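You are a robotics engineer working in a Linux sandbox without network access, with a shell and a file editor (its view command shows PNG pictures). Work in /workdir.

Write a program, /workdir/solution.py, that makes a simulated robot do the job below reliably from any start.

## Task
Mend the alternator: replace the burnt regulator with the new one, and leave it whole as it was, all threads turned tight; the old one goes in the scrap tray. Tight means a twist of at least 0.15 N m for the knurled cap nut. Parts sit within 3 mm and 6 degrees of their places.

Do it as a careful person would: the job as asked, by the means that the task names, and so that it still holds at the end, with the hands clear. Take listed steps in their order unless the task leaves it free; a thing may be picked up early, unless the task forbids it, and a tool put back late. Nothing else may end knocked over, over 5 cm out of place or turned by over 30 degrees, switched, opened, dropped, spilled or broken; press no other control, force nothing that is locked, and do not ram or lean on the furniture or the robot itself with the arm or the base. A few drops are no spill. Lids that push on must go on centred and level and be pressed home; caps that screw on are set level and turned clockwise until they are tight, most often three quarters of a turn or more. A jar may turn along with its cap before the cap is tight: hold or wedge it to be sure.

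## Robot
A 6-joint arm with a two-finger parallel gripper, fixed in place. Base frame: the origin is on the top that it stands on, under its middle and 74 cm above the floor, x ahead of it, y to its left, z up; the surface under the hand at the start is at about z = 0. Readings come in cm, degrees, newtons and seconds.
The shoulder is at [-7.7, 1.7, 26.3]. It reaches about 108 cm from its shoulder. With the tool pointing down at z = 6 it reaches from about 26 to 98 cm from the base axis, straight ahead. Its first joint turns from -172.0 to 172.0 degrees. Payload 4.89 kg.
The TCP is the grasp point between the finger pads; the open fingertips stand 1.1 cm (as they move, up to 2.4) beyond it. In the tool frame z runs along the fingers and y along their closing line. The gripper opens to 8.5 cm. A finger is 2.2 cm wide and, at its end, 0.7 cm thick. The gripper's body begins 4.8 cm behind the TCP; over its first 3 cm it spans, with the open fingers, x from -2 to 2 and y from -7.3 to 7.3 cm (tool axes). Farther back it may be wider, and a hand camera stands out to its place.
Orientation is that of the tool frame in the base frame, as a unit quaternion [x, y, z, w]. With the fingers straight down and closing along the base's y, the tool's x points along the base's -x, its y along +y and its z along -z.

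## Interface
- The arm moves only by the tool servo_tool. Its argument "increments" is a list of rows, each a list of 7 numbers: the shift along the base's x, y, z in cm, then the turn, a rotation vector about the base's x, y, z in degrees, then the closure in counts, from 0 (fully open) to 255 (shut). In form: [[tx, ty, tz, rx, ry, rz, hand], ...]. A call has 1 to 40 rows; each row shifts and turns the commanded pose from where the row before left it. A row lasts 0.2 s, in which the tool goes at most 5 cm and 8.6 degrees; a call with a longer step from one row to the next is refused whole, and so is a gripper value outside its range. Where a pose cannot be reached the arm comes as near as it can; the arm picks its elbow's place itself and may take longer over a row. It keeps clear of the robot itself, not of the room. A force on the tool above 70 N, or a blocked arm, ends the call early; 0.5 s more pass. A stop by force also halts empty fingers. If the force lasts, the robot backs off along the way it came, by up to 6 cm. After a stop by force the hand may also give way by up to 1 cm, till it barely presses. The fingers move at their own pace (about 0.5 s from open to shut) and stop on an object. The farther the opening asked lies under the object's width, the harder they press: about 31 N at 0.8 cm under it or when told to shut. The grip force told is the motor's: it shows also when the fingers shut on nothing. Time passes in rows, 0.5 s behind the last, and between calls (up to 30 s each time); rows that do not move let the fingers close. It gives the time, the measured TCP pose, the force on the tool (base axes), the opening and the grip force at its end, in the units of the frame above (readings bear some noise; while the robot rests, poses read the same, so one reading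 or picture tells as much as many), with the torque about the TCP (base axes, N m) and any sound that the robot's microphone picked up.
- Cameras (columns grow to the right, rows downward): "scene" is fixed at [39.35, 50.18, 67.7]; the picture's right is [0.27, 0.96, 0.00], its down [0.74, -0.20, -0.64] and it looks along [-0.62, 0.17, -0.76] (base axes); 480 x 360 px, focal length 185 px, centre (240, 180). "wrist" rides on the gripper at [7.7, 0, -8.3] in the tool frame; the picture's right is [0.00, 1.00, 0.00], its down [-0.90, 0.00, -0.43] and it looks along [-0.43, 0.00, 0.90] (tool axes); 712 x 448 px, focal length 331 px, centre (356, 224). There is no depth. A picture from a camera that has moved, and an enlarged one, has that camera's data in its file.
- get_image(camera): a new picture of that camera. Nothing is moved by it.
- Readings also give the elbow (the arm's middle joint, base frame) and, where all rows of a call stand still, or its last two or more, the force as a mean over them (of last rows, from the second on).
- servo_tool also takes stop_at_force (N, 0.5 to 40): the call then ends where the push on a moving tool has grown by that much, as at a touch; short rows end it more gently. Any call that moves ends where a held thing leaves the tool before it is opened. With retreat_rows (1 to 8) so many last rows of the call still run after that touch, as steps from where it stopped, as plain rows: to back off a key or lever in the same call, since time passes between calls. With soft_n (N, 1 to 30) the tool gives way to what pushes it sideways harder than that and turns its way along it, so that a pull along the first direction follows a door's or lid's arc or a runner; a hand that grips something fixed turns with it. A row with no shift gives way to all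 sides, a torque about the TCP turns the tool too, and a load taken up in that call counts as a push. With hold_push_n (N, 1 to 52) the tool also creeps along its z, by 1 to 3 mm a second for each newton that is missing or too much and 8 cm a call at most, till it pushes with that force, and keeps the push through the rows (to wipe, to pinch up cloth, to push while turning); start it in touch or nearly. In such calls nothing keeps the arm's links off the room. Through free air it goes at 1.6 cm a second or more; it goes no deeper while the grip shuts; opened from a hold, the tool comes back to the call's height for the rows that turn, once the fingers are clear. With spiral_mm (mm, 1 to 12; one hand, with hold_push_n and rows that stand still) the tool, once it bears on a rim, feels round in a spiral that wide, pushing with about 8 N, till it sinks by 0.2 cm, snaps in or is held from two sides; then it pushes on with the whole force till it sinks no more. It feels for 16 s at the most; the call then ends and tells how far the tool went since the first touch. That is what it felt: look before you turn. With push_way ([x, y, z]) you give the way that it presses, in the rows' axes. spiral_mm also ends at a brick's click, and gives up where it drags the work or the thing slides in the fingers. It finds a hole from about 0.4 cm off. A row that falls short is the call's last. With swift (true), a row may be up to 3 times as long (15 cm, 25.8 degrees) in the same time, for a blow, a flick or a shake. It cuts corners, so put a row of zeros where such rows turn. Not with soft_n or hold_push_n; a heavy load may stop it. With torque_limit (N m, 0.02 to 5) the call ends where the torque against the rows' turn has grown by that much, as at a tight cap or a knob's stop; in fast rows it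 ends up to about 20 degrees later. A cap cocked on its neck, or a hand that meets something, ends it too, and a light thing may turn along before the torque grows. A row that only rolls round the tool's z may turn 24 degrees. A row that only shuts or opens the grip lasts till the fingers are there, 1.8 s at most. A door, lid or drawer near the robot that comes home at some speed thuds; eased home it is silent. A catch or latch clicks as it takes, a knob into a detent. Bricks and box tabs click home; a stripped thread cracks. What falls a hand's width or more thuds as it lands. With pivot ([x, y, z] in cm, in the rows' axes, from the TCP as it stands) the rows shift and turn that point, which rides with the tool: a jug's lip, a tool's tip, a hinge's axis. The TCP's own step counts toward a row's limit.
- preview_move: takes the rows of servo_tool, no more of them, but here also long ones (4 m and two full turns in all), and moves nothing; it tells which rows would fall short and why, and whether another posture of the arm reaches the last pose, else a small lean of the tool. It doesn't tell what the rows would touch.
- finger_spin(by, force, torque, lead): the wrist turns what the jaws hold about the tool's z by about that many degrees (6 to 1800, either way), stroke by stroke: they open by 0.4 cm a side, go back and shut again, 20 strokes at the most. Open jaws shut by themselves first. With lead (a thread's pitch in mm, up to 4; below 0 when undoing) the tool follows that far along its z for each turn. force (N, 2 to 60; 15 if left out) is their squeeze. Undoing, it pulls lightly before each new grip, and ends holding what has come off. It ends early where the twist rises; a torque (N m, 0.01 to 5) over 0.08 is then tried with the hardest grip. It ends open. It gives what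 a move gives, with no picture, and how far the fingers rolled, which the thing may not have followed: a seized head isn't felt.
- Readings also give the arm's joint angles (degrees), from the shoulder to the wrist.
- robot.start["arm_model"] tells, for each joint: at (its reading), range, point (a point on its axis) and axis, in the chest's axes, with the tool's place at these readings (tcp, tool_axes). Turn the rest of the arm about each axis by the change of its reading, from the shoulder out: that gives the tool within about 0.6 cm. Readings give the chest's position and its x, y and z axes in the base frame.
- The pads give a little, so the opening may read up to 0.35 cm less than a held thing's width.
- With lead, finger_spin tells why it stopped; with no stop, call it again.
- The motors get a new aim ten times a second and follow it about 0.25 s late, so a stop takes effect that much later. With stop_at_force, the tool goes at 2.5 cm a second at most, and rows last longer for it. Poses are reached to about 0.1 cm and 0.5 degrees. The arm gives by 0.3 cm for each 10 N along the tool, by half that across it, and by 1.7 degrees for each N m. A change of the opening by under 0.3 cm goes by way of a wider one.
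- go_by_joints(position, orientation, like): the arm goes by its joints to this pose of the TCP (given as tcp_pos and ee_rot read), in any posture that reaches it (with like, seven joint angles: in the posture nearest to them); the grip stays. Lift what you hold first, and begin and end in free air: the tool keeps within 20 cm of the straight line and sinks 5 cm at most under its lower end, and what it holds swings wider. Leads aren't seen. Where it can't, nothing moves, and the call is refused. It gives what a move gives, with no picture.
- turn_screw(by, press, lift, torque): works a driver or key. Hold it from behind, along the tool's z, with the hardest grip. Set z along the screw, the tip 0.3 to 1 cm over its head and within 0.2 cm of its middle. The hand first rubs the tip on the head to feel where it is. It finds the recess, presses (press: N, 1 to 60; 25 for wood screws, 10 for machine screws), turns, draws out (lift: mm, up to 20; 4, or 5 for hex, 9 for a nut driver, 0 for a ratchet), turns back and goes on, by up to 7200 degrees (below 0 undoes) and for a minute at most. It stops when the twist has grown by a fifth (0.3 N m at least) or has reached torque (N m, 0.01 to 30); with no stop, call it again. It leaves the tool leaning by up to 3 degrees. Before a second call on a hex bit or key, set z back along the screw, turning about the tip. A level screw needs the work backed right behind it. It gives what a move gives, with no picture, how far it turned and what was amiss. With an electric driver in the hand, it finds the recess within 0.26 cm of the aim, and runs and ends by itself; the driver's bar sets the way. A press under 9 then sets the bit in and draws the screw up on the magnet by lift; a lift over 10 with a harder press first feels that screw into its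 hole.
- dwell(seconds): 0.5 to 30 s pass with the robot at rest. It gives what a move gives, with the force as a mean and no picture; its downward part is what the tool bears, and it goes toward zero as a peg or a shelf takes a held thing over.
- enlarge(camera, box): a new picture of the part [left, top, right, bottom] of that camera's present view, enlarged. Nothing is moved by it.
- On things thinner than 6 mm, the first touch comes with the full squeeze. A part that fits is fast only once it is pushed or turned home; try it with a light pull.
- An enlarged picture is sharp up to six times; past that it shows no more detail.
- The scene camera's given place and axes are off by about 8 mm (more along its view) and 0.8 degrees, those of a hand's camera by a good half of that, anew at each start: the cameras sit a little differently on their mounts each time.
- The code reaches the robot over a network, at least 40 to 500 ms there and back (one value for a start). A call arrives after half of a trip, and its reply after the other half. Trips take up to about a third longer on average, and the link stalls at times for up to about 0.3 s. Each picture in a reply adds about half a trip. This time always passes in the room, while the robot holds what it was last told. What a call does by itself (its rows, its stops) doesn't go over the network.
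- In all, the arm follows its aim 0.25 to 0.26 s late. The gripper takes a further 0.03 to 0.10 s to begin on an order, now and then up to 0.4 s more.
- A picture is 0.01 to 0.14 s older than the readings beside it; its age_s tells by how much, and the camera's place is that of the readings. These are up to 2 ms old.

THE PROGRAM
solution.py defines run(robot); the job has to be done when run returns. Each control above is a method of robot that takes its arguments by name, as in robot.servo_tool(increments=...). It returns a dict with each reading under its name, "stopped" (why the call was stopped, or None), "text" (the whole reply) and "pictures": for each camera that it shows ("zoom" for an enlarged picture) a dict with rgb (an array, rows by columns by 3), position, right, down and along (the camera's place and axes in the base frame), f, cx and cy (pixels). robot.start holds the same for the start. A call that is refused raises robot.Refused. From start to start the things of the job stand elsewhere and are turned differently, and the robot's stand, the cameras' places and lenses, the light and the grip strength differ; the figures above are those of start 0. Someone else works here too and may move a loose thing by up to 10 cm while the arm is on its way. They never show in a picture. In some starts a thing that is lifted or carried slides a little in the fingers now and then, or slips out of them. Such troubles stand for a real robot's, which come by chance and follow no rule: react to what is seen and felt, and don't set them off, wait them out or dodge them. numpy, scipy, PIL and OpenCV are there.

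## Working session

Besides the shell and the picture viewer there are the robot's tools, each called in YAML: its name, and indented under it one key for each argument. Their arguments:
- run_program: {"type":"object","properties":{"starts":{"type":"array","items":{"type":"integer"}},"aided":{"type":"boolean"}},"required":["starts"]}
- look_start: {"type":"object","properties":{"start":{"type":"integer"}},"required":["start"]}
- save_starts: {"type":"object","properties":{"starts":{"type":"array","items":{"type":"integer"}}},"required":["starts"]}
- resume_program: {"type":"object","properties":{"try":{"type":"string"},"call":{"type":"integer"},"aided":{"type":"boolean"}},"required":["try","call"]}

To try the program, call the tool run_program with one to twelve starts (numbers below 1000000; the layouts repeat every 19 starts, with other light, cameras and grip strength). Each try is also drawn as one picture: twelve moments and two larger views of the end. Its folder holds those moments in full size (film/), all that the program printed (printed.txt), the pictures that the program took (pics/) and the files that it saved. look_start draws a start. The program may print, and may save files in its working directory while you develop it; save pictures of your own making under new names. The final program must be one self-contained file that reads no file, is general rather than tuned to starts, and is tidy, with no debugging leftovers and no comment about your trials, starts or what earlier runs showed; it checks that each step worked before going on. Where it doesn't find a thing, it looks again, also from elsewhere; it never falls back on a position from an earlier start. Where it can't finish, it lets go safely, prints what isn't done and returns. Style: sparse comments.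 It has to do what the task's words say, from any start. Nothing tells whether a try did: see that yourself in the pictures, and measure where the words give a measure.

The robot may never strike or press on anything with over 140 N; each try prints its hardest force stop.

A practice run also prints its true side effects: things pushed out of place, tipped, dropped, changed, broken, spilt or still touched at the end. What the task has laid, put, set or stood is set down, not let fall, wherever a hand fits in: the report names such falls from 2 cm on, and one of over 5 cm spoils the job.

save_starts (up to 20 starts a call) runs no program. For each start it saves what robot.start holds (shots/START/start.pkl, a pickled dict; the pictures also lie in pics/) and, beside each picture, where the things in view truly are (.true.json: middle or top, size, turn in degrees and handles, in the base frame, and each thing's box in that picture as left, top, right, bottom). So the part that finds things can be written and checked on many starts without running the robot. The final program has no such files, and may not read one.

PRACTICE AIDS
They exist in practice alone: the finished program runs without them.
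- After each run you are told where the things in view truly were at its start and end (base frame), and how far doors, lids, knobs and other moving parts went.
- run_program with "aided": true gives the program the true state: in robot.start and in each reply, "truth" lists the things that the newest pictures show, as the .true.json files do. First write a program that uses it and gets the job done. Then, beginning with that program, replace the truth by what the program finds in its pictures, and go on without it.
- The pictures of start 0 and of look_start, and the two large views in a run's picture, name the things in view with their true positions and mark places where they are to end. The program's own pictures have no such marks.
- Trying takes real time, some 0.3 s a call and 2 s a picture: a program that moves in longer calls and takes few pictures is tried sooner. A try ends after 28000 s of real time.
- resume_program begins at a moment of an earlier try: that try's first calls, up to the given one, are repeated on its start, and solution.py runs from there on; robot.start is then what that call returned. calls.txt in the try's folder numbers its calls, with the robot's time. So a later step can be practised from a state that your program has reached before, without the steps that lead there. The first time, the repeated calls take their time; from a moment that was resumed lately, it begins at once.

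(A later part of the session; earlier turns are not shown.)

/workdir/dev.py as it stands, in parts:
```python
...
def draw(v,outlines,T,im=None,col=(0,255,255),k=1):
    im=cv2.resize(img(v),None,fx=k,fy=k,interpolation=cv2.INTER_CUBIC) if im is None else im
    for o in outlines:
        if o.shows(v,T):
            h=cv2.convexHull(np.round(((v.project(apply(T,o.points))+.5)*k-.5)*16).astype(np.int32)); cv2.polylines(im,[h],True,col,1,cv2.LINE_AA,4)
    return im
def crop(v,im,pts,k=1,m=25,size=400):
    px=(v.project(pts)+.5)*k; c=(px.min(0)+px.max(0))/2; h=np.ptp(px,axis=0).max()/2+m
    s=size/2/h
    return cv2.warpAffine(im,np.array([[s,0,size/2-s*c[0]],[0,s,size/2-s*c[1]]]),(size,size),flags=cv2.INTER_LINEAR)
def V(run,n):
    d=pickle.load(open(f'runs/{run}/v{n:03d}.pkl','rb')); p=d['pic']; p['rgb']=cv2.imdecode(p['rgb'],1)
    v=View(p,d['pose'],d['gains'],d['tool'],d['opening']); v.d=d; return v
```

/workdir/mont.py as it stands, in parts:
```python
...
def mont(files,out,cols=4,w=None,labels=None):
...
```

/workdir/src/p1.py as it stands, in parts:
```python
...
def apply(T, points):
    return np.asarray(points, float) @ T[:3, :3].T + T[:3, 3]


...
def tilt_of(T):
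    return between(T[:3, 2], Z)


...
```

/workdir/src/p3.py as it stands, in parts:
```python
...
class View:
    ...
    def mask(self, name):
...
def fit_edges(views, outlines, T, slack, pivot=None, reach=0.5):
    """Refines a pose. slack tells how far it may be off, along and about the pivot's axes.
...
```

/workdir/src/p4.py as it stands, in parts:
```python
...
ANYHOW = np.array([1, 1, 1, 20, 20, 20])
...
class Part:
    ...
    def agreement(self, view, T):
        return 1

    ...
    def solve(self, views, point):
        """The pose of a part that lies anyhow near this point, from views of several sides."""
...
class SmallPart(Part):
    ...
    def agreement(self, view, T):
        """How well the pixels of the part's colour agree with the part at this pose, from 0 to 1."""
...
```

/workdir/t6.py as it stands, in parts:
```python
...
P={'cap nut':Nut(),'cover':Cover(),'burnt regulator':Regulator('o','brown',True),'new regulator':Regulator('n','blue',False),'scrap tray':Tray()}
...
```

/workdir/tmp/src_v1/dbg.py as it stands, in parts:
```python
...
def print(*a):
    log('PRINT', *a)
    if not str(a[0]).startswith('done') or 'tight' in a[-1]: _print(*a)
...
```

```bash
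cd /workdir && cat src/p5.py; cat src/dbg.py; cat dev.py; cat t7.py
```

```text
def nut_pairs(view, tolerance):
    """Frames of the alternator as pairs of red patches suggest them, the likeliest first."""
    spots = [(view.at_height(pixel, COVER_TOP + 0.8), area) for _, pixel, area in view.blobs("red")]
    spots = [point for point, area in spots if 2 < view.true_area(area, point) < 9]
    pairs = []
    for a, b in combinations(spots, 2):
        site = flat(*(a + b)[:2] / 2, 0, bearing(b - a))
        miss = abs(norm(b - a) - np.ptp(STUDS))
        cover = view.share(view.mask("grey") & (view.g < 130), apply(site, ring(2.2, COVER_TOP)))
        plate = view.share(view.mask("yellow"), apply(site, np.r_[ring(6.7, 0.5), corners((-6, 6), (-6, 6), [0.5] * 9)]))
        if miss < tolerance and cover > 0.4:
            pairs.append((miss - cover - 5 * min(plate, 0.2), site))
    return [site for _, site in sorted(pairs, key=lambda pair: pair[0])]


# ---------------------------------------------------------------- the bench

TALLEST = 28.0


class Bench:
    """What is in the hand's way, as columns: rows of x, y and top. What was never seen counts as tall."""

    def __init__(self, site, views, parts):
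        self.site, self.parts = site, parts
        axis = np.arange(-60, 61)
        self.clutter = apply(site, corners(axis, axis, [TALLEST]))
        for view in views:
            self.carve(view)
        self.clear(site, 11.5)
        axis = np.arange(-7, 7.1, 0.7)
        plate = corners(axis, axis, [1])
        plate[norm(plate[:, :2], axis=1) < BODY_RADIUS, 2] = BODY_TOP
        posts = [ring(0.5, top, centre, 8) for centre, top in [((x, 0), 15) for x in STUDS] + [(TUBE, 15.5), ((0, 0), 13.6)]]
        self.alternator = apply(site, np.concatenate([plate, ring(BODY_RADIUS, BODY_TOP), ring(7.5, 7)] + posts))

    def carve(self, view):
        """Takes away all through which this view shows the bare bench. Chips in the paint count as bare."""
        labels, _ = ndimage.label(~view.mask("bench"))
        bare = view.mask("bench") | (np.bincount(labels.ravel()) < (2.5 * view.f / view.eye[2]) ** 2)[labels]
        for z in np.arange(0, min(TALLEST, view.eye[2] - 5), 1.5):
            higher = np.flatnonzero(self.clutter[:, 2] > z)
            points = np.c_[self.clutter[higher, :2], np.full(len(higher), z)]
            self.clutter[higher[view.sample(bare, view.project(points)) > 0.99], 2] = z
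        self.clutter = self.clutter[self.clutter[:, 2] > 0]

    def clear(self, T, radius):
        self.clutter = self.clutter[norm(self.clutter[:, :2] - T[:2, 3], axis=1) > radius]

    def columns(self, but=None):
        known = [apply(part.pose, part.skin) for part in self.parts if part.pose is not None and part is not but]
        return np.concatenate([self.clutter, self.alternator] + known)

    def near(self, balls, but, margin):
        """For each ball and each column about them: how far it is to the side, and how far the ball is above it."""
        columns, reach = self.columns(but), balls[:, 3:] + margin
        low, high = (balls[:, :2] - reach).min(0), (balls[:, :2] + reach).max(0)
        columns = columns[((columns[:, :2] > low) & (columns[:, :2] < high)).all(1)]
        return cdist(balls[:, :2], columns[:, :2]), balls[:, 2:3] - columns[:, 2]

    def crowding(self, balls, but, margin=3.0):
        aside, above = self.near(balls, but, margin)
        room = np.hypot(aside, np.maximum(above, 0)).min(1, initial=99) - balls[:, 3]
        return (np.maximum(1 - room / margin, 0) ** 2).sum() + 10 * np.maximum(-room, 0).sum()

    def lift(self, balls, but, margin=2.0):
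        """How far these balls must rise to be clear of everything."""
        aside, above = self.near(balls, but, margin)
        depth = (balls[:, 3:] + margin) ** 2 - aside ** 2
        over_bench = (margin + balls[:, 3] - balls[:, 2]).max(initial=0)
        return (np.sqrt(depth[depth > 0]) - above[depth > 0]).max(initial=over_bench)

    def free_spots(self, part, start):
        """Bare places for a part, with room for the hand and not far from start, the best first."""
        spots = apply(self.site, np.concatenate([ring(r, 0, n=36) for r in range(12, 32, 2)]))
        room = cKDTree(self.columns(part)[:, :2]).query(spots[:, :2])[0] - part.radius
        walls = cKDTree(self.clutter[self.clutter[:, 2] > 8, :2]).query(spots[:, :2])[0]
        merit = np.minimum(room, 6) + 0.5 * np.minimum(walls, 14) - 0.15 * norm((spots - start)[:, :2], axis=1)
        return [spots[i] for i in np.argsort(-merit) if room[i] > 1.5]




# ---- DEV ONLY
import pickle, time, traceback
np.set_printoptions(suppress=True, precision=2, linewidth=200)
D = dict(n=0, job=None, truth=None)
def _p(T):
    return None if T is None else '%s r%s' % (T[:3, 3].round(2), rotvec_of(T).round(1))
def _loc(T):
    j = D['job']
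    return _p(inv(j.site) @ T if j.site is not None and T is not None else T)
def log(*a):
    with open('log.txt', 'a') as f: _print('%6.1f' % D['job'].arm.reading['time'], *a, file=f)
_print = print
def print(*a):
    log('PRINT', *a)
    if not str(a[0]).startswith('done') or 'tight' in a[-1]: _print(*a)
def _true(part):
    key = {'cover': 'cover', 'cap nut': 'nut', 'scrap tray': 'scrap tray'}.get(part.name, 'regulator')
    j = D['job']
    ts = [t for t in D['truth'] or [] if key in t['name'] and 'centre' in t]
    if part.pose is not None: ts = sorted(ts, key=lambda t: norm(t['centre'] - (part.centre if j.held is not part else j.arm.pose[:3, 3])))[:1]
    return ['T%s y%s t%s' % (apply(inv(j.site), t['centre']).round(2), round(wrap(t['yaw'] - bearing(j.site[:, 0]))), t.get('tilt')) for t in ts]
def _wrap(cls, name, after=None, before=None):
    f = getattr(cls, name)
    def g(self, *a, **k):
        if before: before(self, *a, **k)
        r = f(self, *a, **k)
        if after: after(self, r, *a, **k)
        return r
    setattr(cls, name, g)
class _Robot:
    def __init__(s, r): s.r = r; s.start = r.start; s.Refused = r.Refused
    def __getattr__(s, n):
        def f(**k):
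            out = getattr(s.r, n)(**k)
            if n in ('get_image', 'enlarge'):
                D['truth'] = out.get('truth'); D['pic'] = list(out['pictures'].values())[0]
            elif n == 'preview_move':
                if out.get('would fall short'): log('   preview:', out['would fall short'][:110])
            else:
                st = out.get('stopped')
                if n == 'finger_spin' or out.get('heard') or (st and "row's line" not in st) or 'out of reach' in out['text'] or 'spiral_mm' in k:
                    known = ('time', 'ee_rot', 'joint angles', 'elbow', 'chest', 'joints allow')
                    log('   >', n, {a: b for a, b in k.items() if a != 'increments'}, ' | '.join(l for l in out['text'].split('\n') if not l.startswith(known)))
            return out
        return f
def _save(e, view, *a, **k):
    D['n'] += 1; j = D['job']; p = dict(D['pic'])
    p['rgb'] = cv2.imencode('.jpg', p['rgb'], [cv2.IMWRITE_JPEG_QUALITY, 97, cv2.IMWRITE_JPEG_SAMPLING_FACTOR, 0x111111])[1]
    pickle.dump(dict(pic=p, pose=view.pose, gains=e.gains['wrist'], tool=view.tool, opening=view.opening, truth=D['truth'], site=j.site,
                     poses=[q.pose for q in j.parts], held=j.parts.index(j.held) if j.held else None, hold=j.hold, time=j.arm.reading['time']), open('v%03d.pkl' % D['n'], 'wb'))
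_fit = fit_edges
def fit_edges(*a, **k):
    r = _fit(*a, **k); D.setdefault('sup', []).append(round(float(r[1]), 2)); return r
def _sup():
    return D.pop('sup', [])[:8]
_wrap(Eyes, 'look', _save)
_wrap(Job, '__init__', lambda j, r, *a: D.update(job=j))
_wrap(Eyes, 'calibrate', lambda e, r, *a: log('site', _p(r), 'mount', e.mount[:3, 3]))
_wrap(Job, 'sight', lambda j, r, part, *a, **k: log('v%d sight' % D['n'], part.name, r, _loc(part.pose), _sup(), *_true(part)))
_wrap(Job, 'check_hold', lambda j, r, *a, **k: log('v%d hold' % D['n'], j.held.name, _p(min((j.hold @ g for g in j.held.grasps), key=lambda T: norm(rotvec_of(T)))), 'w', j.arm.opening, _sup(), 'at', _loc(j.arm.pose @ j.hold), *_true(j.held)))
_wrap(Job, 'lower', lambda j, r, goal, *a, **k: log('lower left %.2f' % r, 'off', _p(inv(goal) @ j.arm.pose @ j.hold), 'F', j.arm.reading['wrist_force'], 'touch', bool(j.arm.reading['stopped'])))
_wrap(Job, 'find_things', lambda j, r: pickle.dump((j.site, j.bench.columns()), open('bench.pkl', 'wb')))
_run = run
def run(robot):
    t = time.process_time()
    try:
        _run(_Robot(robot))
    finally:
        log('END cpu %.0f' % (time.process_time() - t))
import glob,pickle,types,time
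from ld import *
from mont import mont
for _f in sorted(glob.glob('/workdir/src/p?.py')): exec(compile(open(_f).read(),_f,'exec'))
def tool_of(p):
    T=shift(*p['pose']['tcp_pos']); T[:3,:3]=Rotation.from_quat(p['pose']['ee_rot']).as_matrix(); return T
def eyes_of(s):
    rb=types.SimpleNamespace(start=pickle.load(open(f'shots/{s}/start.pkl','rb')))
    return Eyes(rb,Arm(rb))
def view_of(e,p):
    T=tool_of(p); v=View(p,T@e.mount,e.gains['wrist'],T,p['pose']['gripper_width']); v.p=p; return v
NUTO=[Outline(np.r_[ring(1.06,0),ring(1.06,1.47),ring(0.95,1.6)],'red')]
def truth(p,name):
    return [t for t in p['truth'] if t['name']==name]
def calibrated(s):
    e=eyes_of(s); P=[ld(f'010_start{s}',n) for n in range(1,16)]
    e.gains['wrist']=white_balance(P[0])
    t=truth(P[0],'alternator cover')[0]
    V=[view_of(e,p) for p in P]
    site=e.calibrate(V[:10],flat(*t['centre'][:2],0,t['yaw']),NUTO,[shift(u,0,14.1) for u in (-4.2,4.2)])
    return e,site,[view_of(e,p) for p in P]
def img(v): return np.clip(np.dstack([v.b,v.g,v.r]),0,255).astype(np.uint8)
def rect(v,T,half,res,gain=1):
    a=np.arange(-half,half+1e-6,res); xx,yy=np.meshgrid(a,-a)
    px=v.project(apply(T,np.dstack([xx,yy,0*xx]))).astype(np.float32)
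    o=np.clip(cv2.remap(img(v),px[...,0],px[...,1],cv2.INTER_CUBIC)*float(gain),0,255).astype(np.uint8)
    return o
def grid(o,half,res,step=0.5):
    for a in np.arange(-int(half/step),int(half/step)+1)*step:
        for b in np.arange(-int(half/step),int(half/step)+1)*step:
            cv2.circle(o,(int(round((a+half)/res)),int(round((b+half)/res))),2 if a%1==0 and b%1==0 else 1,(0,255,255) if a or b else (0,0,255),-1)
    return o
def draw(v,outlines,T,im=None,col=(0,255,255),k=1):
    im=cv2.resize(img(v),None,fx=k,fy=k,interpolation=cv2.INTER_CUBIC) if im is None else im
    for o in outlines:
        if o.shows(v,T):
            h=cv2.convexHull(np.round(((v.project(apply(T,o.points))+.5)*k-.5)*16).astype(np.int32)); cv2.polylines(im,[h],True,col,1,cv2.LINE_AA,4)
    return im
def crop(v,im,pts,k=1,m=25,size=400):
    px=(v.project(pts)+.5)*k; c=(px.min(0)+px.max(0))/2; h=np.ptp(px,axis=0).max()/2+m
    s=size/2/h
    return cv2.warpAffine(im,np.array([[s,0,size/2-s*c[0]],[0,s,size/2-s*c[1]]]),(size,size),flags=cv2.INTER_LINEAR)
def V(run,n):
    d=pickle.load(open(f'runs/{run}/v{n:03d}.pkl','rb')); p=d['pic']; p['rgb']=cv2.imdecode(p['rgb'],1)
    v=View(p,d['pose'],d['gains'],d['tool'],d['opening']); v.d=d; return v
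from t6 import *
ims=[]
for run,n,name in (('013_start0',66,'cap nut'),('013_start1',48,'cap nut'),('013_start12',63,'cap nut'),('013_start7',21,'new regulator')):
    vs=[V(run,n+k) for k in (0,2,3)]; p=P[name]
    t=[t for t in vs[0].d['truth'] if t.get('tilt',0)>5][0]
    t0=time.time(); T=p.solve(vs,np.array(t['centre'])+[1,1,0])
    print(t['centre'],t['tilt'],apply(T,p.middle),tilt_of(T),time.time()-t0,[len(p.sightings(v,lambda v,p:0)) for v in vs],[round(p.agreement(v,T),2) for v in vs])
    ims+=[crop(v,draw(v,p.outlines,T),apply(T,p.hull),size=250) for v in vs]
vs=[V('013_start0',k) for k in (7,8,9)]; p=P['cover']; t0=time.time()
T=p.solve(vs,np.array([22,50,14.])); print(T[:3,3],rotvec_of(T),time.time()-t0)
mont(ims,'tmp/m.png',6)
```

```bash
cd /workdir && cat src/p6.py
```

```text
# ---------------------------------------------------------------- the job

HIGH = 32.0
HOVER = 4.0
PITCH = 1.0
TWIST = 0.25


class Job:
    def __init__(self, robot):
        self.arm = Arm(robot)
        self.eyes = Eyes(robot, self.arm)
        self.nuts = [Nut(), Nut()]
        self.cover, self.tray = Cover(), Tray()
        self.old, self.new = Regulator("burnt regulator", "brown"), Regulator("new regulator", "blue")
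        self.parts = self.nuts + [self.cover, self.tray, self.old, self.new]
        self.site = self.bench = None
        self.held = self.hold = None

    # ---- getting about

    def balls(self, T):
        balls = self.arm.balls(T, self.arm.opening)
        if self.held:
            balls = np.r_[balls, np.pad(apply(T @ self.hold, self.held.skin), ((0, 0), (0, 1)))]
        return balls

    def travel(self, T):
        """Up, across above everything on the way, and down to T."""
        arm = self.arm
        steps = 2 + int(max(gap(arm.aim, T) / 2, abs(arm.roll(T) - arm.roll(arm.aim)) / 10))
        path = arm.arc(arm.aim, T, np.linspace(0, 1, steps))
        height = HIGH
        if self.bench:
            height = min(max(P[2, 3] + self.bench.lift(self.balls(P), self.held) for P in path), HIGH + 4)
        path = [raised(P, height - P[2, 3]) for P in path]
        for leg in (path[:1], path[1:], [T]):
            if not np.allclose(leg[-1], arm.aim, atol=0.05) and not arm.follow(leg):
                raise Trouble("the arm was stopped on its way")

    def easiest(self, options, poses, part, opening=None, extra=lambda option: 0):
        """The option whose poses of the tool are in reach and leave the hand the most room."""
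        arm = self.arm

        def cost(option):
            rolls = np.array([arm.roll(T) for T in [arm.aim] + poses(option)])
            crowding = sum(self.bench.crowding(arm.balls(T, opening or arm.opening), part) for T in poses(option))
            return crowding + abs(np.diff(rolls)).sum() / 300 + ((rolls[1:] / ROLL_LIMIT) ** 6).sum() + extra(option)

        for option in sorted((o for o in options if all(map(arm.in_range, poses(o)))), key=cost)[:30]:
            if arm.reaches(*poses(option)):
                return option
        raise NoWay(f"the arm has no way to reach where the {part.name} is or goes")

    # ---- looking

    def survey(self):
        """Finds the alternator, first in the scene camera's pictures, else by going round with the hand's."""
        arm, eyes = self.arm, self.eyes
        spots = [site[:2, 3] for view in (eyes.scene(), eyes.look()) for site in nut_pairs(view, 2)[:3]]
        spots += [arm.foot + 45 * heading(bearing(arm.aim[:2, 3] - arm.foot) + a) for a in (0, 35, -35, 70, -70)]
        for spot in spots:
            above = arm.rolled(pointing_down(*spot, HIGH, 0), 0)
            if not arm.reaches(above):
                continue
            self.travel(above)
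            for site in nut_pairs(eyes.look(balance=True), 1.2)[:2]:
                try:
                    return self.study(site)
                except Trouble as trouble:
                    print(trouble)
                    self.bench = None
        raise Trouble("the alternator was not found")

    def study(self, site):
        """Views the alternator from all sides: for its pose, the camera's mount and the room about it."""
        arm, eyes = self.arm, self.eyes
        views = []

        def look_down(T, height, roll):
            self.travel(arm.rolled(pointing_down(*T[:2, 3], height, 0), roll))
            views.append(eyes.look())

        for roll in (-135, -45, 45, 135):
            look_down(site, HIGH, roll)
        site = eyes.calibrate(views, site, self.nuts[0].outlines, NUT_SEATS)
        self.bench = Bench(site, views, self.parts)
        for roll, seat in zip((135, 45, -45, -135), NUT_SEATS * 2):
            look_down(site @ seat, 20, roll)
        site = eyes.calibrate(views, site, self.nuts[0].outlines, NUT_SEATS)
        self.site = max(site, site @ turn(180 * Z), key=lambda T: sum(Cover.bore_contrast(v, T @ COVER_SEAT) for v in views))
        self.bench = Bench(self.site, views, self.parts)
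        for part, seat in zip(self.nuts + [self.cover, self.old], NUT_SEATS + [COVER_SEAT, REGULATOR_SEAT]):
            part.pose = self.site @ seat
        for part in (self.new, self.tray):
            any(self.sight(part, view) for view in views[:4])

    def floor(self, view, pixel):
        """The height of what a small thing at this pixel would lie on."""
        top = COVER_TOP if self.is_at(self.cover, COVER_SEAT) else BODY_TOP
        if norm((view.at_height(pixel, top + 1) - self.site[:3, 3])[:2]) < BODY_RADIUS:
            return top
        point = view.at_height(pixel, 1.5)
        if self.in_tray(point):
            return TRAY_FLOOR
        return PLATE_TOP if abs(apply(inv(self.site), point)[:2]).max() < 7 else 0

    def in_tray(self, points):
        return self.tray.pose is not None and (abs(apply(inv(self.tray.pose), points)) < [5.8, 4.8, 5]).all()

    def is_at(self, part, seat, play=0.25):
        off = inv(self.site @ seat) @ part.pose
        return norm(off[:3, 3]) < play and (tilt_of(off) if part.round else norm(rotvec_of(off))) < 3

    def stud_under(self, nut):
        """The seat of the stud that this nut is on, if it is on one."""
        for seat in NUT_SEATS:
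            off = inv(self.site @ seat) @ nut.pose
            if norm(off[:2, 3]) < 0.6 and abs(off[2, 3]) < 1.2 and tilt_of(off) < 10:
                return seat
        return None

    def sight(self, part, view):
        """Notes where this view shows the part. Tells whether it does."""
        T = None if part.pose is None else part.confirm(view, [part.pose])
        if T is None or gap(T, part.pose) > 0.3:
            twins = [other.pose for other in self.nuts if other is not part and other.colour == part.colour]
            found = [T for T in part.sightings(view, self.floor) if all(gap(T, twin) > 1.5 for twin in twins)]
            T = min(found, key=lambda T: gap(T, self.site if part.pose is None else part.pose), default=None)
        if T is None:
            return False
        part.pose = T
        if part.round and self.stud_under(part) is not None:
            seat = self.site @ self.stud_under(part)
            T = part.confirm(view, [seat, raised(seat, 0.6)], slack=np.array([0.005, 0.005, 1, 0.1, 0.1, 0]))
            part.pose = part.pose if T is None else T
        return True

    def face(self, part, point, height, yaws=range(0, 360, 30)):
        """Brings the camera to where nothing hides this point."""
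        def hidden(T):
            sight = np.linspace(point, (T @ self.eyes.mount)[:3, 3], 10)[2:]
            return self.bench.crowding(np.c_[sight, np.ones(8)], part, margin=2)

        poses = [self.eyes.aim_at(point, yaw, height) for yaw in yaws]
        poses = [raised(T, min(self.bench.lift(self.balls(T), self.held), HIGH + 2 - height)) for T in poses]
        self.travel(self.easiest(poses, lambda T: [T], part, extra=lambda T: hidden(T) + T[2, 3] / 5))

    def look_for(self, part):
        """Looks from where the hand is: closely at the part's last place, then all round."""
        return (part.pose is not None and self.sight(part, self.eyes.look(part.surroundings(part.pose)))
                or self.sight(part, self.eyes.look()))

    def locate(self, part):
        """Looks where the part was last, then from other sides, then over the whole bench."""
        yaw = bearing(-self.arm.aim[:3, 0])
        lookouts = [(point, HIGH, bearing(point - self.site[:3, 3]) + np.array([180, 150, 210]))
                    for point in apply(self.site, ring(20, 0, n=6))]
        if part.pose is not None:
            last = part.centre
            lookouts.sort(key=lambda lookout: norm(lookout[0] - last))
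            lookouts[:0] = [(last, last[2] + 5 + 1.6 * part.radius, yaw + np.arange(0, 360, 30))] + [
                (last, HIGH - 4, yaw + turned + np.array([0, -30, 30])) for turned in (120, 240, 0)]
        for point, height, yaws in lookouts:
            try:
                self.face(part, point, height, yaws)
            except NoWay:
                continue
            if self.look_for(part):
                return
        raise Trouble(f"the {part.name} is nowhere to be seen")

    # ---- handling

    def reach_for(self, part, seat=None):
        """Brings the open fingers round the part, in a way that also suits its seat."""
        arm, opening = self.arm, part.width + 1.6

        def poses(grasp):
            return [part.pose @ grasp] + ([] if seat is None or part.round else [self.site @ seat @ grasp])

        for _ in range(4):
            grasp = self.easiest(part.grasps, poses, part, opening)
            planned = part.pose
            arm.grip(opening)
            self.travel(raised(planned @ grasp, HOVER))
            if not self.look_for(part):
                self.locate(part)
            elif gap(planned, part.pose) < 0.6 and norm(rotvec_of(inv(planned) @ part.pose)) < 10:
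                T = part.pose @ grasp
                arm.settle(raised(T, 2.6))
                if arm.feel(T, 6, step=0.35):
                    raise Trouble(f"the fingers met something on their way to the {part.name}")
                return
        raise Trouble(f"the {part.name} does not stay where it was seen")

    def pick(self, part, seat=None):
        arm = self.arm
        self.reach_for(part, seat)
        hold = inv(arm.pose) @ part.pose
        if part.round and self.stud_under(part) is not None:
            self.unscrew()
        else:
            arm.grip(0)
        if abs(arm.opening - part.width) > 0.45:
            raise Trouble(f"the fingers did not get hold of the {part.name}")
        self.held, self.hold = part, shift(0, -(hold @ part.grasps[0])[1, 3], 0) @ hold
        self.check_hold(slid=False)
        if arm.feel(raised(arm.aim, 5 if part is self.cover else 3), 25, step=0.45):
            arm.move(part.pose @ inv(self.hold), 0.5)
            self.release()
            raise Trouble(f"the {part.name} does not come free")

    def check_hold(self, slid=True):
        """Sees how the part sits in the fingers."""
        part, tool = self.held, self.arm.pose
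        view = self.eyes.look(part.surroundings(tool @ self.hold))
        pivot = tool @ shift(0, 0, 1.6)
        twist = 8 * (part is self.cover) + 0.3 * (not part.round)
        fits = [fit_edges([view], part.outlines, tool @ self.hold, np.array(slack), pivot)
                for slack in [(0.2, 0.05, 0.005, 0.05, 0.1, twist), (0.3, 0.05, 0.2, 0.3, 5, twist)][:1 + slid]]
        T, support = fits[0]
        if gap(T, tool @ self.hold) > 0.06 or support < fits[-1][1] - 0.05:
            T, support = fits[-1]
        if support < 0.45:
            raise Trouble(f"the {part.name} does not sit in the fingers as it should")
        self.hold = inv(tool) @ T

    def carry(self, goals, height):
        """Takes the held part to this height over the easiest of the goals, and gives that goal."""
        goal = self.easiest(goals, lambda T: [T @ inv(self.hold)], self.held, self.held.width + 1.6)
        self.travel(raised(goal, height) @ inv(self.hold))
        self.check_hold()
        return goal

    def lower(self, goal, force, step=0.12):
        """Lets the held part down till it bears. Tells how far above the goal that is."""
        T = goal @ inv(self.hold)
        self.arm.feel(raised(T, -0.45), force, step)
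        return (self.arm.pose - T)[2, 3]

    def release(self):
        part, self.held = self.held, None
        part.pose = self.arm.pose @ self.hold
        self.arm.grip(part.width + 1.4)
        self.arm.move(raised(self.arm.aim, 3), 1.5)

    def set_down(self, goals):
        goal = self.carry(goals, 3.5)
        self.arm.feel(raised(goal, 0.7) @ inv(self.hold), 5, step=0.4)
        if self.lower(goal, 4) > 0.5:
            raise Trouble(f"the {self.held.name} met something before it was down")
        self.release()

    def park(self):
        part = self.held
        now = self.arm.pose @ self.hold
        spots = [s for s in self.bench.free_spots(part, now[:3, 3]) if norm(s[:2] - self.arm.foot) > 35 + part.radius / 2]
        for spot in spots[:40:4]:
            try:
                return self.set_down([flat(*spot, bearing(now[:3, 0]) + yaw) for yaw in range(0, 360, 30)])
            except NoWay:
                continue
        raise Trouble(f"there is no free place for the {part.name}")

    def scrap(self):
        self.locate(self.tray)
        self.set_down([self.tray.pose @ flat(x, y, TRAY_FLOOR, yaw)
                       for x, y, yaw in product((0, -1, 1), (0, -1, 1), range(0, 360, 45))])

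    def insert(self, seat, height):
        """Sets the held part onto its pins or studs, feeling round if it stands on top of them."""
        part = self.held
        goal = self.carry([self.site @ seat @ turn(yaw * Z) for yaw in range(0, 360 if part.round else 1, 30)], height)
        for n, (x, y, _) in enumerate(np.r_[np.zeros((2, 3)), ring(0.09, 0, n=6), ring(0.18, 0, n=10)]):
            tried = shift(x, y, 0) @ goal
            self.arm.settle(raised(tried, height) @ inv(self.hold))
            left = self.lower(tried, 5, step=0.15)
            if left < 0.16:
                return
            height = left + 0.5
            self.arm.move(raised(self.arm.aim, 0.6))
            self.check_hold()
        raise Trouble(f"the {part.name} does not go onto its seat")

    def unscrew(self):
        for _ in range(7):
            why = self.arm.spin(by=-1800, lead=-PITCH, force=25)
            if "come off" in why:
                return
            if why:
                break
        raise Trouble("a cap nut did not come off")

    def screw_on(self):
        for _ in range(7):
            why = self.arm.spin(by=1800, lead=PITCH, force=25, torque=TWIST)
            if "rose to the torque" in why:
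                return
            if why:
                break
        raise Trouble("a cap nut did not turn tight")

    def back_off(self):
        """Frees the hand after a step that went wrong."""
        if self.held and self.arm.opening > 0.5:
            try:
                self.park()
            except Trouble:
                if self.held and self.arm.opening > 0.5:
                    self.arm.feel(raised(self.arm.aim, -self.arm.aim[2, 3]), 4, step=0.3)
        if self.held:
            self.release()
        self.arm.grip(min(self.arm.opening + 1, FULL_OPENING))
        self.arm.move(raised(self.arm.aim, 3), 1.5)

    # ---- the steps

    def persist(self, part, done, act):
        """Acts till the part is seen as it should be."""
        for tries_left in range(5, -1, -1):
            self.locate(part)
            if done():
                return
            if not tries_left:
                raise Trouble(f"the {part.name} could not be brought to its place")
            try:
                act()
            except Trouble as trouble:
                print(f"{trouble}; looking again")
                self.back_off()

    def take_off(self, part):
        def act():
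            self.pick(part)
            self.park()

        self.persist(part, lambda: part.centre[2] < 4, act)

    def scrap_old(self):
        def act():
            self.pick(self.old)
            self.scrap()

        def done():
            if self.old.centre[2] > 4:
                return False
            self.locate(self.tray)
            return self.in_tray(apply(self.old.pose, self.old.hull))

        self.persist(self.old, done, act)

    def fit(self, part, seat, height):
        def act():
            self.pick(part, seat)
            self.insert(seat, height)
            self.release()

        self.persist(part, lambda: self.is_at(part, seat), act)

    def fasten(self, nut, seat):
        tight = []

        def act():
            if self.stud_under(nut) is seat:
                self.reach_for(nut)
            else:
                self.pick(nut)
                self.insert(raised(seat, THREAD_START - COVER_TOP), 1.5)
            self.held, nut.pose = None, self.site @ seat
            self.screw_on()
            tight.append(True)

        self.persist(nut, lambda: tight and self.is_at(nut, seat), act)

    def stand_clear(self):
        self.arm.move(raised(self.arm.aim, max(HIGH - self.arm.aim[2, 3], 0)))

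    def find_things(self):
        self.survey()
        for part in (self.new, self.tray):
            if part.pose is None:
                self.locate(part)
            self.bench.clear(part.pose, part.radius + 2)

    def steps(self):
        return [("finding the things", self.find_things),
                ("taking off the cap nuts", lambda: [self.take_off(nut) for nut in self.nuts]),
                ("taking off the cover", lambda: self.take_off(self.cover)),
                ("putting the burnt regulator in the scrap tray", self.scrap_old),
                ("fitting the new regulator", lambda: self.fit(self.new, REGULATOR_SEAT, 3)),
                ("fitting the cover", lambda: self.fit(self.cover, COVER_SEAT, 5)),
                ("tightening the cap nuts", lambda: [self.fasten(*pair) for pair in zip(self.nuts, NUT_SEATS)])]


def run(robot):
    job = Job(robot)
    steps = job.steps()
    try:
        while steps:
            steps[0][1]()
            print("done:", steps.pop(0)[0])
    except (Trouble, robot.Refused) as trouble:
        print(f"stopped: {trouble}\nnot done: {', '.join(name for name, _ in steps)}")
        job.back_off()
    job.stand_clear()
```

```bash
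cd /workdir && cat t6.py; cat src/x1.py; cat build.py; ls runs; sed -n 1,200p tmp/src_v1/p4.py | grep -n "bore_contrast" -A12 | head -40; nproc; free -g
```

```text
from dev import *
import re,collections
P={'cap nut':Nut(),'cover':Cover(),'burnt regulator':Regulator('o','brown',True),'new regulator':Regulator('n','blue',False),'scrap tray':Tray()}
def vec(s): return np.array([float(x) for x in s.split()])
def sights(run):
    for l in open(f'runs/{run}/log.txt' if glob.glob(f'runs/{run}/log.txt') else f'runs/{run}/printed.txt'):
        m=re.match(r'\s*\S+ v(\d+) sight (.*) True \[(.*?)\] r\[(.*?)\]',l)
        if m and int(m[1])>10: yield int(m[1]),m[2],shift(*vec(m[3]))@turn(vec(m[4]))
if __name__=='__main__':
    import sys
    R=collections.defaultdict(list)
    for run in [r[5:] for pat in sys.argv[1:] for r in sorted(glob.glob('runs/'+pat))]:
        for n,name,T in sights(run):
            v=V(run,n); p=P[name]; T,s=fit_edges([v],p.outlines,v.d['site']@T,RESTING)
            R[name].append((round(float(s),2),round(float(p.agreement(v,T)),2),run,n))
    for k,r in R.items():
        a=np.array([x[:2] for x in r]); print(k,len(r),np.percentile(a,[0,5,50],axis=0).T.ravel(),sorted(r)[:2],sorted(r,key=lambda x:x[1])[:3])
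        if k=='cover': print(sorted(x[1] for x in r)[:40])

def run(robot):
    rb=_Robot(robot); j=Job(rb); arm=j.arm
    j.find_things()
    def around(part,name):
        p=part.centre.copy(); p[2]=1
        j.face(part,p,30); j.eyes.look()
        ts=[t for t in D['truth'] if t['name']==name and t['centre'][2]<13 and all(o is part or o.colour!=part.colour or norm(o.centre-t['centre'])>1 for o in j.parts)]
        if not ts:
            j.eyes.scene(); ts=[t for t in D['truth'] if t['name']==name and t['centre'][2]<13 and all(o is part or o.colour!=part.colour or norm(o.centre-t['centre'])>1 for o in j.parts)]
        if not ts: print(name,'lost'); return False
        t=ts[0]; c=np.array(t['centre']); print(name,'moved %.1f'%norm((c-p)[:2]),'z',c[2],'tilt',t['tilt'],'v',D['n']+1)
        part.pose=flat(*c[:2],0)
        if t['tilt']<3: return True
        for yaw in (0,90,180,270):
            try:
                j.face(part,c,11+part.radius,[yaw,yaw+20,yaw-20]); j.eyes.look(c+corners(*[(-part.radius-1,part.radius+1)]*3))
            except Trouble as e: print(e)
        return False
    def drop(part,name,n):
        for k in range(n):
            try:
                j.locate(part); j.pick(part)
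                spots=[s for s in j.bench.free_spots(part,arm.aim[:3,3]) if norm(s[:2]-arm.foot)>39]
                j.carry([flat(*spots[0],y) for y in range(0,360,30)],[17,8,12,17][k%4])
                part.pose=arm.pose@j.hold; j.held=None; arm.grip(part.width+1.5); rb.dwell(seconds=3)
                if not around(part,name): return
            except Trouble as e:
                print(e); j.back_off()
    drop(j.new,'regulator',6)
    for nut in j.nuts:
        if nut is j.nuts[1]:
            j.locate(nut); j.reach_for(nut); arm.grip(0); out=[]
            for i in range(16):
                arm.send([arm.aim@turn(1.0*Z)]); r=[rb.dwell(seconds=0.5) for _ in range(3)]
                out.append('%.1f:%.2f'%(r[0]['joint angles'][6],np.mean([q['ft_torque'][2] for q in r])))
            print(*out); j.eyes.look(); print(_true(nut)); arm.grip(3.8); arm.move(raised(arm.aim,3))
        drop(nut,'knurled cap nut',4)
    drop(j.cover,'alternator cover',4)
    drop(j.old,'burnt regulator',6)
import sys,glob
s=''.join(open(f).read() for f in sorted(glob.glob('/workdir/src/p?.py')))
for extra in sys.argv[1:]: s+=open(f'/workdir/src/{extra}.py').read()
compile(s,'solution.py','exec')
open('/workdir/solution.py','w').write(s); print(s.count('\n'),'lines')
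002_start3
003_start3
004_start3
005_start3
006_start3
007_start3
008_start3
009_start3
010_start0
010_start12
010_start18
010_start4
010_start5
010_start6
011_start3
012_start3
012_start4
012_start6
013_start0
013_start1
013_start12
013_start7
014_start2
014_start8
015_start2
015_start8
015_start9
121:    def bore_contrast(view, T):
122-        lip, bore = (np.median(view.sample(view.g, view.project(apply(T, ring(r, 5.3, TUBE, 24))))) for r in (0.95, 0.55))
123-        lettering = view.sample(view.g, view.project(apply(T, ring(0.35, 3.1, (-0.2, 0.9), 24)))).max()
124-        return (lip - bore) / (lip + 5) + lettering / 400
125-
126-    def guesses(self, view, floor):
127-        for T in self.patches(view, [0]):
128-            T = fit_edges([view], self.outlines[:1], T, RESTING * [1, 1, 1, 1, 1, 0], reach=1)[0]
129:            yield [max((T @ turn(yaw * Z) for yaw in range(0, 360, 4)), key=lambda U: self.bore_contrast(view, U))]
130-
131-
2
               total        used        free      shared  buff/cache   available
Mem:               3           0           3           0           0           3
Swap:              0           0           0
```

```bash
cd /workdir && cat runs/012_start4/log.txt | cut -c1-330
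```

```text
cat: runs/012_start4/log.txt: No such file or directory
```

```bash
cd /workdir && cat runs/012_start4/printed.txt | cut -c1-260 | head -150; df -h /workdir; du -sh runs
```

```text
  27.4 site [ 23.52 -51.99   0.  ] r[  0.    0.  -89.6] mount [ 7.61 -0.39 -7.79]
  46.5 site [ 23.51 -52.     0.  ] r[ -0.  -0. -90.] mount [ 7.72 -0.41 -7.63]
  46.5 v10 sight new regulator True [12.93  3.01  0.  ] r[  0.    0.  -64.5] [0.74, 0.87] [13.2   3.19  1.1 ] y-64 t0
  46.5 v10 sight scrap tray False None [0.39, 0.19, 0.22, 0.45, 0.39, 0.2, 0.21, 0.45] [29.2  -9.91  1.4 ] y12 t0
  46.5 v10 sight scrap tray True [ 28.93 -10.     0.01] r[   0.    -0.1 -167.9] [0.81, 0.2, 0.81, 0.12] [29.2  -9.91  1.4 ] y12 t0
done: finding the things
  53.1 v11 sight cap nut True [-4.2  -0.   14.18] r[ 0. -0. -0.] [1.0, 0.92, 0.92] [-4.2  -0.01 14.9 ] y0 t0 [ 4.2  -0.01 14.9 ] y0 t0
  59.9 v12 sight cap nut True [-4.2  -0.   14.11] r[-0. -0.  0.] [1.0, 0.99, 0.99] [-4.2  -0.01 14.9 ] y0 t0 [ 4.2  -0.01 14.9 ] y0 t0
  65.0    > finger_spin {'by': -1800, 'lead': -1.0, 'force': 25} tcp_pos: [23.51, -47.81, 16.92] | wrist_force: [0.9, -0.1, -0.1] | mean force: [0.29, 0.16, 0.09] | ft_torque: [-0.04, -0.01, -0.01] | gripper_width: 3.29 | grip_force: 0.0 | fingers rolled: -821
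 133.4    > finger_spin {'by': -1800, 'lead': -1.0, 'force': 25} tcp_pos: [23.53, -47.76, 17.19] | wrist_force: [-0.4, 0.9, -0.1] | mean force: [0.18, 0.27, -0.15] | ft_torque: [0.0, -0.01, 0.0] | gripper_width: 3.29 | grip_force: 0.1 | fingers rolled: -900.0 
 204.4    > finger_spin {'by': -1800, 'lead': -1.0, 'force': 25} tcp_pos: [23.49, -47.83, 17.9] | wrist_force: [-0.4, -0.3, -0.4] | ft_torque: [-0.03, -0.01, 0.0] | gripper_width: 2.23 | grip_force: 43.2 | fingers rolled: -540.0 | strokes: 4 | stopped: it has 
 246.9 v13 hold cap nut [-0.08 -0.   -0.02] r[-0.3 -0.2  0.1] w 2.23 [1.0] at [-4.25 -0.02 15.27] r[-0.1  0.7 98.7] [-4.2  -0.01 16.1 ] y104 t1 [ 4.2  -0.01 14.9 ] y0 t0
 260.7 v14 hold cap nut [-0.07 -0.   -0.02] r[-0.3 -0.2  0.1] w 2.23 [0.99, 0.99] at [-15.66   2.84   3.3 ] r[  -0.1   -0.  -141.1] [-15.7    2.89   4.2 ] y-135 t1 [ 4.2  -0.01 14.9 ] y0 t0
 266.4 lower left -0.04 off [-0.02 -0.02 -0.04] r[-0.  -0.1  0.1] F [-0.5, 0.2, 0.6] touch True
 278.1 v15 sight cap nut True [-15.76   2.83  -0.02] r[  -0.1    0.  -141.1] [0.94] [-15.7    2.79   0.8 ] y-135 t0 [ 4.2  -0.01 14.9 ] y0 t0
 285.0 v16 sight cap nut True [ 4.2  -0.   14.13] r[0. 0. 0.] [1.0, 0.98, 0.98] [-15.7    2.79   0.8 ] y-135 t0 [ 4.2  -0.01 14.9 ] y0 t0
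 292.4 v17 sight cap nut True [ 4.2   0.   14.06] r[ 0. -0.  0.] [1.0, 0.9, 0.9] [-15.7    2.79   0.8 ] y-135 t0 [ 4.2  -0.01 14.9 ] y0 t0
 297.4    > finger_spin {'by': -1800, 'lead': -1.0, 'force': 25} tcp_pos: [23.49, -56.24, 16.85] | wrist_force: [-0.1, 0.8, -0.3] | mean force: [0.15, -0.08, -0.04] | ft_torque: [0.01, 0.02, -0.01] | gripper_width: 3.28 | grip_force: 0.0 | fingers rolled: -941
 367.5    > finger_spin {'by': -1800, 'lead': -1.0, 'force': 25} tcp_pos: [23.53, -56.2, 17.1] | wrist_force: [-0.3, -0.2, -0.6] | mean force: [0.12, 0.18, 0.01] | ft_torque: [-0.01, 0.01, 0.0] | gripper_width: 3.28 | grip_force: 0.1 | fingers rolled: -900.0 |
 437.7    > finger_spin {'by': -1800, 'lead': -1.0, 'force': 25} tcp_pos: [23.51, -56.24, 17.71] | wrist_force: [0.3, 0.1, -0.3] | ft_torque: [-0.02, 0.02, -0.01] | gripper_width: 2.17 | grip_force: 43.9 | fingers rolled: -360.0 | strokes: 3 | stopped: it has 
 467.3 v18 hold cap nut [-0.1  -0.   -0.04] r[ 0.1  0.1 -0.2] w 2.17 [0.91] at [ 4.12  0.02 15.1 ] r[  -1.    -0.1 -140.2] [-15.7    2.79   0.8 ] y-135 t0 [ 4.2  -0.01 16.  ] y37 t1
 476.7 v19 hold cap nut [-0.09 -0.01 -0.04] r[ 0.1  0.1 -0.2] w 2.17 [0.97, 0.97] at [13.99 -7.93  3.52] r[ -0.2  -0.4 160.1] [-15.7    2.79   0.8 ] y-135 t0 [14.   -8.01  4.5 ] y-23 t1
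 482.8 lower left -0.13 off [ 0.03 -0.03 -0.13] r[0.3 0.1 0.1] F [-0.8, 0.6, 0.5] touch True
 490.6 v20 sight cap nut True [13.83 -7.97 -0.1 ] r[ -0.1   0.6 160. ] [0.83] [-15.7    2.79   0.8 ] y-135 t0 [13.8  -8.01  0.8 ] y-23 t0
done: taking off the cap nuts
 497.2 v21 sight cover True [-0.03 -0.01 10.99] r[ 0.3  0.  -0.2] [0.81] [ 0.   -0.01 13.7 ] y0 t0
 505.8 v22 sight cover True [-0.01 -0.02 11.04] r[0.  0.  0.6] [0.82] [ 0.   -0.01 13.7 ] y0 t0
 514.5 v23 hold cover [ 0.03 -0.02 -0.05] r[-0.1 -0.1 -0.6] w 2.41 [0.85] at [-0.05 -0.09 11.06] r[ 0.1 -0.1  1.4] [ 0.   -0.11 13.7 ] y0 t0
 526.5 v24 hold cover [-0.09 -0.02  0.04] r[-0. -1.  4.] w 2.41 [0.89, 0.99] at [ -6.74 -18.84   3.48] r[ 0.  -1.  -3.2] [ -6.8  -18.81   6.2 ] y-3 t0
 532.1 lower left -0.01 off [ 0.11 -0.13 -0.  ] r[-0.1 -0.3 -0.1] F [0.0, 0.4, -1.1] touch True
 540.1 v25 sight cover True [ -6.79 -18.86   0.  ] r[ 0.1 -0.3  1.8] [0.94] [ -6.8  -18.91   2.7 ] y2 t0
done: taking off the cover
 546.1 v26 sight burnt regulator True [-0.02 -2.86 10.97] r[ 0.1 -0.1 -0.1] [0.9] [13.2   3.19  1.1 ] y-64 t0 [ 0.   -2.61 12.1 ] y0 t0
 553.6 v27 sight burnt regulator True [ 0.   -2.89 10.95] r[ 0.3 -0.1 -0.3] [0.94] [13.2   3.19  1.1 ] y-64 t0 [ 0.   -2.61 12.1 ] y0 t0
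 562.8 v28 hold burnt regulator [ 0.04 -0.03  0.02] r[-0.4 -0.1 -0. ] w 4.39 [0.92] at [ 0.02 -2.86 10.97] r[ 0.3 -0.1 -0.2] [13.2   3.19  1.1 ] y-64 t0 [ 0.   -2.61 12.1 ] y0 t0
 572.9 v29 sight scrap tray True [29.21 -9.98 -0.05] r[  -0.1   -0.1 -167.7] [0.99] [29.2  -9.91  1.4 ] y12 t0
 578.2 v30 hold burnt regulator [ 0.04 -0.03  0.03] r[-0.4 -0.1 -0.1] w 4.39 [0.82, 0.81] at [29.15 -9.93  3.92] r[-0.1 -0.1 12.6] [13.2   3.19  1.1 ] y-64 t0 [29.   -9.71  5.1 ] y13 t0
 584.4 lower left 0.02 off [0.01 0.04 0.02] r[ 0.  -0.2  0.3] F [0.5, 0.1, 0.2] touch True
 591.8 v31 sight burnt regulator True [29.21 -9.95  0.35] r[ 0.  -0.1 12.5] [0.9] [13.2   3.19  1.1 ] y-64 t0 [29.1  -9.71  1.5 ] y13 t0
 596.7 v32 sight scrap tray True [29.2  -9.97 -0.09] r[  -0.2   -0.  -167.8] [1.0] [29.2  -9.91  1.4 ] y12 t0
done: putting the burnt regulator in the scrap tray
 603.4 v33 sight new regulator True [12.96  2.99 -0.01] r[  0.    0.  -64.4] [0.98] [13.2   3.19  1.1 ] y-64 t0
 616.6 v34 sight new regulator True [12.98  3.03 -0.02] r[  0.   -0.  -64.3] [0.93] [13.2   3.19  1.1 ] y-64 t0
 623.4 v35 hold new regulator [ 0.01 -0.01  0.07] r[ 0.1 -0.   0.2] w 4.39 [0.91] at [12.99  3.   -0.04] r[  0.   -0.  -64.3] [13.3   3.09  1.1 ] y-64 t0
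 634.9 v36 hold new regulator [ 0.01 -0.01  0.07] r[ 0.1 -0.   0.1] w 4.39 [0.93, 0.93] at [-0.1  -2.88 14.05] r[ 0.1 -0.1  0.2] [-0.1  -2.61 15.2 ] y0 t0
 641.2 lower left 0.95 off [0.01 0.02 0.95] r[ 0.1 -0.1  0.1] F [-0.4, 1.0, 0.5] touch True
 642.3 v37 hold new regulator [ 0.01 -0.01  0.07] r[ 0.1 -0.   0.1] w 4.39 [0.92, 0.91] at [ 0.03 -2.9  12.57] r[ 0.1 -0.2  0.1] [ 0.   -2.61 13.7 ] y0 t0
 647.8 lower left -0.02 off [ 0.02  0.03 -0.02] r[ 0.1 -0.2  0.1] F [-0.3, 0.0, 0.3] touch True
 655.2 v38 sight new regulator True [ 0.03 -2.9  10.97] r[ 0.  -0.3  0.1] [0.97] [ 0.   -2.61 12.1 ] y0 t0
done: fitting the new regulator
 661.3 v39 sight cover True [ -6.83 -18.9    0.03] r[-0.2 -0.3  1.3] [0.83] [ -6.8  -18.91   2.7 ] y2 t0
 669.8 v40 sight cover True [ -6.82 -18.89  -0.01] r[-0.  -0.5  1.4] [0.98] [ -6.8  -18.91   2.7 ] y2 t0
 676.3 v41 hold cover [ 0.03 -0.01  0.05] r[ 0.1 -0.1  0.1] w 2.39 [0.95] at [ -6.81 -18.87   0.01] r[ 0.  -0.5  1.4] [ -6.8  -18.81   2.7 ] y2 t0
 680.4    > servo_tool {} tcp_pos: [7.67, -45.02, 22.77] | wrist_force: [-1.0, -0.8, 0.2] | ft_torque: [0.0, -0.01, 0.0] | gripper_width: 0.03 | grip_force: 33.1 | stopped in row 8: the held thing left the tool; the commanded pose is now the measured one
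a part slipped out of the fingers; looking again
 694.5 v42 sight cover True [ -6.66 -20.28   0.05] r[ 0.1 -0.1  2.5] [0.12, 0.98, 0.95] [ -6.6  -20.31   2.7 ] y3 t0
 701.8 v43 sight cover True [ -6.65 -20.37   0.05] r[ 0.1 -0.4  2.2] [0.99] [ -6.6  -20.31   2.7 ] y3 t0
 710.7 v44 hold cover [-0.06 -0.01  0.  ] r[ 0.   0.2 -1.4] w 2.42 [0.89] at [ -6.66 -20.3    0.06] r[ 0.1 -0.5  3.3] [ -6.6  -20.31   2.7 ] y3 t0
 722.8 v45 hold cover [-0.12 -0.01  0.08] r[ 0.1 -0.  -0.1] w 2.42 [0.81, 0.86] at [ 0.03  0.01 15.86] r[-0.  -0.1 -1. ] [ 0.1  -0.01 18.5 ] y0 t1
 732.9 lower left -0.02 off [-0.    0.02 -0.01] r[-0.  -0.4 -0. ] F [0.3, 0.0, -0.3] touch True
 740.4 v46 sight cover True [ 0.05  0.09 11.  ] r[ 0.3 -0.3  0.7] [0.82] [ 0.   -0.01 13.7 ] y1 t0
done: fitting the cover
 747.2 v47 sight cap nut True [-15.74   2.8   -0.01] r[  -0.2    0.1 -141.1] [1.0] [-15.7    2.79   0.8 ] y-135 t0 [13.8  -8.01  0.8 ] y-23 t0
 755.7 v48 sight cap nut True [-15.73   2.81   0.01] r[  -0.2    0.1 -141.1] [1.0] [-15.7    2.79   0.8 ] y-135 t0 [13.8  -8.01  0.8 ] y-23 t0
 762.0 v49 hold cap nut [-0.   -0.02  0.16] r[-0.2 -0.   0.1] w 2.23 [0.95] at [-15.8    2.81   0.01] r[  -0.2    0.1 -141.1] [-15.8    2.89   0.8 ] y-135 t0 [13.8  -8.01  0.8 ] y-23 t0
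 771.5 v50 hold cap nut [-0.01 -0.02  0.16] r[-0.2 -0.   0.1] w 2.23 [0.98, 0.96] at [-4.16 -0.06 16.34] r[   0.1   -0.1 -150.1] [-4.1  -0.01 17.1 ] y-144 t0 [13.8  -8.01  0.8 ] y-23 t0
 777.0 lower left 0.01 off [ 0.04 -0.01  0.01] r[ 0.2  0.1 -0.1] F [0.3, -1.3, -0.3] touch True
 777.0    > finger_spin {'by': 1800, 'lead': 1.0, 'force': 25, 'torque': 0.25} tcp_pos: [23.49, -47.81, 17.19] | wrist_force: [0.3, -0.5, 0.1] | mean force: [0.1, -0.1, 0.0] | ft_torque: [0.0, -0.01, -0.01] | gripper_width: 3.29 | grip_force: 0.0 | fingers rol
 836.2    > finger_spin {'by': 1800, 'lead': 1.0, 'force': 25, 'torque': 0.25} tcp_pos: [23.49, -47.78, 16.89] | wrist_force: [0.3, -0.9, -0.5] | mean force: [0.12, 0.19, 0.2] | ft_torque: [-0.01, -0.02, -0.06] | gripper_width: 3.25 | grip_force: 0.0 | fingers
 895.4    > finger_spin {'by': 1800, 'lead': 1.0, 'force': 25, 'torque': 0.25} tcp_pos: [23.5, -47.81, 16.8] | wrist_force: [-0.4, -0.1, 0.4] | mean force: [0.25, -0.13, 0.16] | ft_torque: [0.0, -0.01, -0.01] | gripper_width: 3.25 | grip_force: 0.0 | fingers r
 932.1 v51 sight cap nut True [-4.2  -0.   14.11] r[ 0.  0. -0.] [0.96, 0.99, 0.99] [-4.2  -0.01 14.9 ] y-160 t0 [13.8  -8.01  0.8 ] y-23 t0
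 938.6 v52 sight cap nut True [13.83 -8.08 -0.07] r[ -0.1   0.6 160. ] [0.96] [-4.2  -0.01 14.9 ] y-160 t0 [13.8  -8.01  0.8 ] y-23 t0
 944.3 v53 sight cap nut True [13.83 -8.07 -0.04] r[ -0.1   0.7 160. ] [0.99] [-4.2  -0.01 14.9 ] y-160 t0 [13.8  -8.01  0.8 ] y-23 t0
 950.6 v54 hold cap nut [ 0.07 -0.03  0.02] r[-0.3 -0.  -0. ] w 2.22 [0.93] at [13.82 -8.05 -0.03] r[ -0.1   0.7 160. ] [-4.2  -0.01 14.9 ] y-160 t0 [13.8  -8.01  0.8 ] y-23 t0
 961.5 v55 hold cap nut [ 0.06 -0.02  0.02] r[-0.3 -0.  -0. ] w 2.22 [0.95, 0.95] at [ 4.17  0.07 16.21] r[  -0.2    0.2 -120.1] [-4.2  -0.01 14.9 ] y-160 t0 [ 4.2   0.09 17.  ] y57 t1
 969.7 lower left -0.01 off [-0.02 -0.01 -0.01] r[ 0.3  0.2 -0.1] F [-0.3, 0.2, 1.1] touch True
 969.7    > finger_spin {'by': 1800, 'lead': 1.0, 'force': 25, 'torque': 0.25} tcp_pos: [23.52, -56.18, 17.04] | wrist_force: [-0.1, 0.0, -0.6] | mean force: [0.02, -0.18, 0.14] | ft_torque: [0.01, 0.02, -0.02] | gripper_width: 3.3 | grip_force: 0.2 | fingers 
1030.8    > finger_spin {'by': 1800, 'lead': 1.0, 'force': 25, 'torque': 0.25} tcp_pos: [23.52, -56.12, 16.9] | wrist_force: [0.7, 0.5, 0.1] | mean force: [-0.05, 0.05, -0.31] | ft_torque: [0.07, 0.0, 0.01] | gripper_width: 3.36 | grip_force: 0.2 | fingers rol
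1109.0 v56 sight cap nut True [ 4.2   0.   14.06] r[-0. -0.  0.] [1.0, 0.97, 0.97] [-4.2  -0.01 14.9 ] y-160 t0 [ 4.2  -0.01 14.9 ] y33 t0
done: tightening the cap nuts
1112.0 END cpu 6
Filesystem      Size  Used Avail Use% Mounted on
/dev/vda        252G  2.1G   80G   3% /
694M	runs
```

```bash
cd /workdir && cat > t8.py <<'E'
from t6 import *
ims=[]
for run,n,name in (('013_start1',48,'cap nut'),('013_start12',63,'cap nut'),('013_start12',51,'cap nut'),('013_start7',21,'new regulator')):
    vs=[V(run,n+k) for k in (0,2,3)]; p=P[name]
    t=[t for t in vs[0].d['truth'] if t.get('tilt',0)>5][0]
    p.least_agreement=0; p.least_support=0
    t0=time.time(); T=p.solve(vs,np.array(t['centre'])+[1,1,0])
    print(t['centre'],t['tilt'],apply(T,p.middle),tilt_of(T),time.time()-t0,[round(p.agreement(v,T),2) for v in vs],fit_edges(vs,p.outlines,T,ANYHOW*0.01)[1])
    ims+=[crop(v,draw(v,p.outlines,T),apply(T,p.hull),size=250) for v in vs]
    ims+=[crop(v,np.dstack([v.mask(p.colour)*np.uint8(255)]*3),apply(T,p.hull),size=250) for v in vs]
mont(ims,'tmp/m.png',6)
E
python3 t8.py
```

```text
[46.5, 7.1, 0.8] 180 [46.462  7.054  0.774] 179.70129634722906 1.087461233139038 [np.float64(0.75), np.float64(0.58), np.float64(0.81)] 0.9855715871254163Traceback (most recent call last):
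  File "/workdir/t8.py", line 8, in <module>
    print(t['centre'],t['tilt'],apply(T,p.middle),tilt_of(T),time.time()-t0,[round(p.agreement(v,T),2) for v in vs],fit_edges(vs,p.outlines,T,ANYHOW*0.01)[1])
                                ~~~~~^^^^^^^^^^^^
  File "/workdir/src/p1.py", line 65, in apply
    return np.asarray(points, float) @ T[:3, :3].T + T[:3, 3]
                                       ~^^^^^^^^
TypeError: 'NoneType' object is not subscriptable
```

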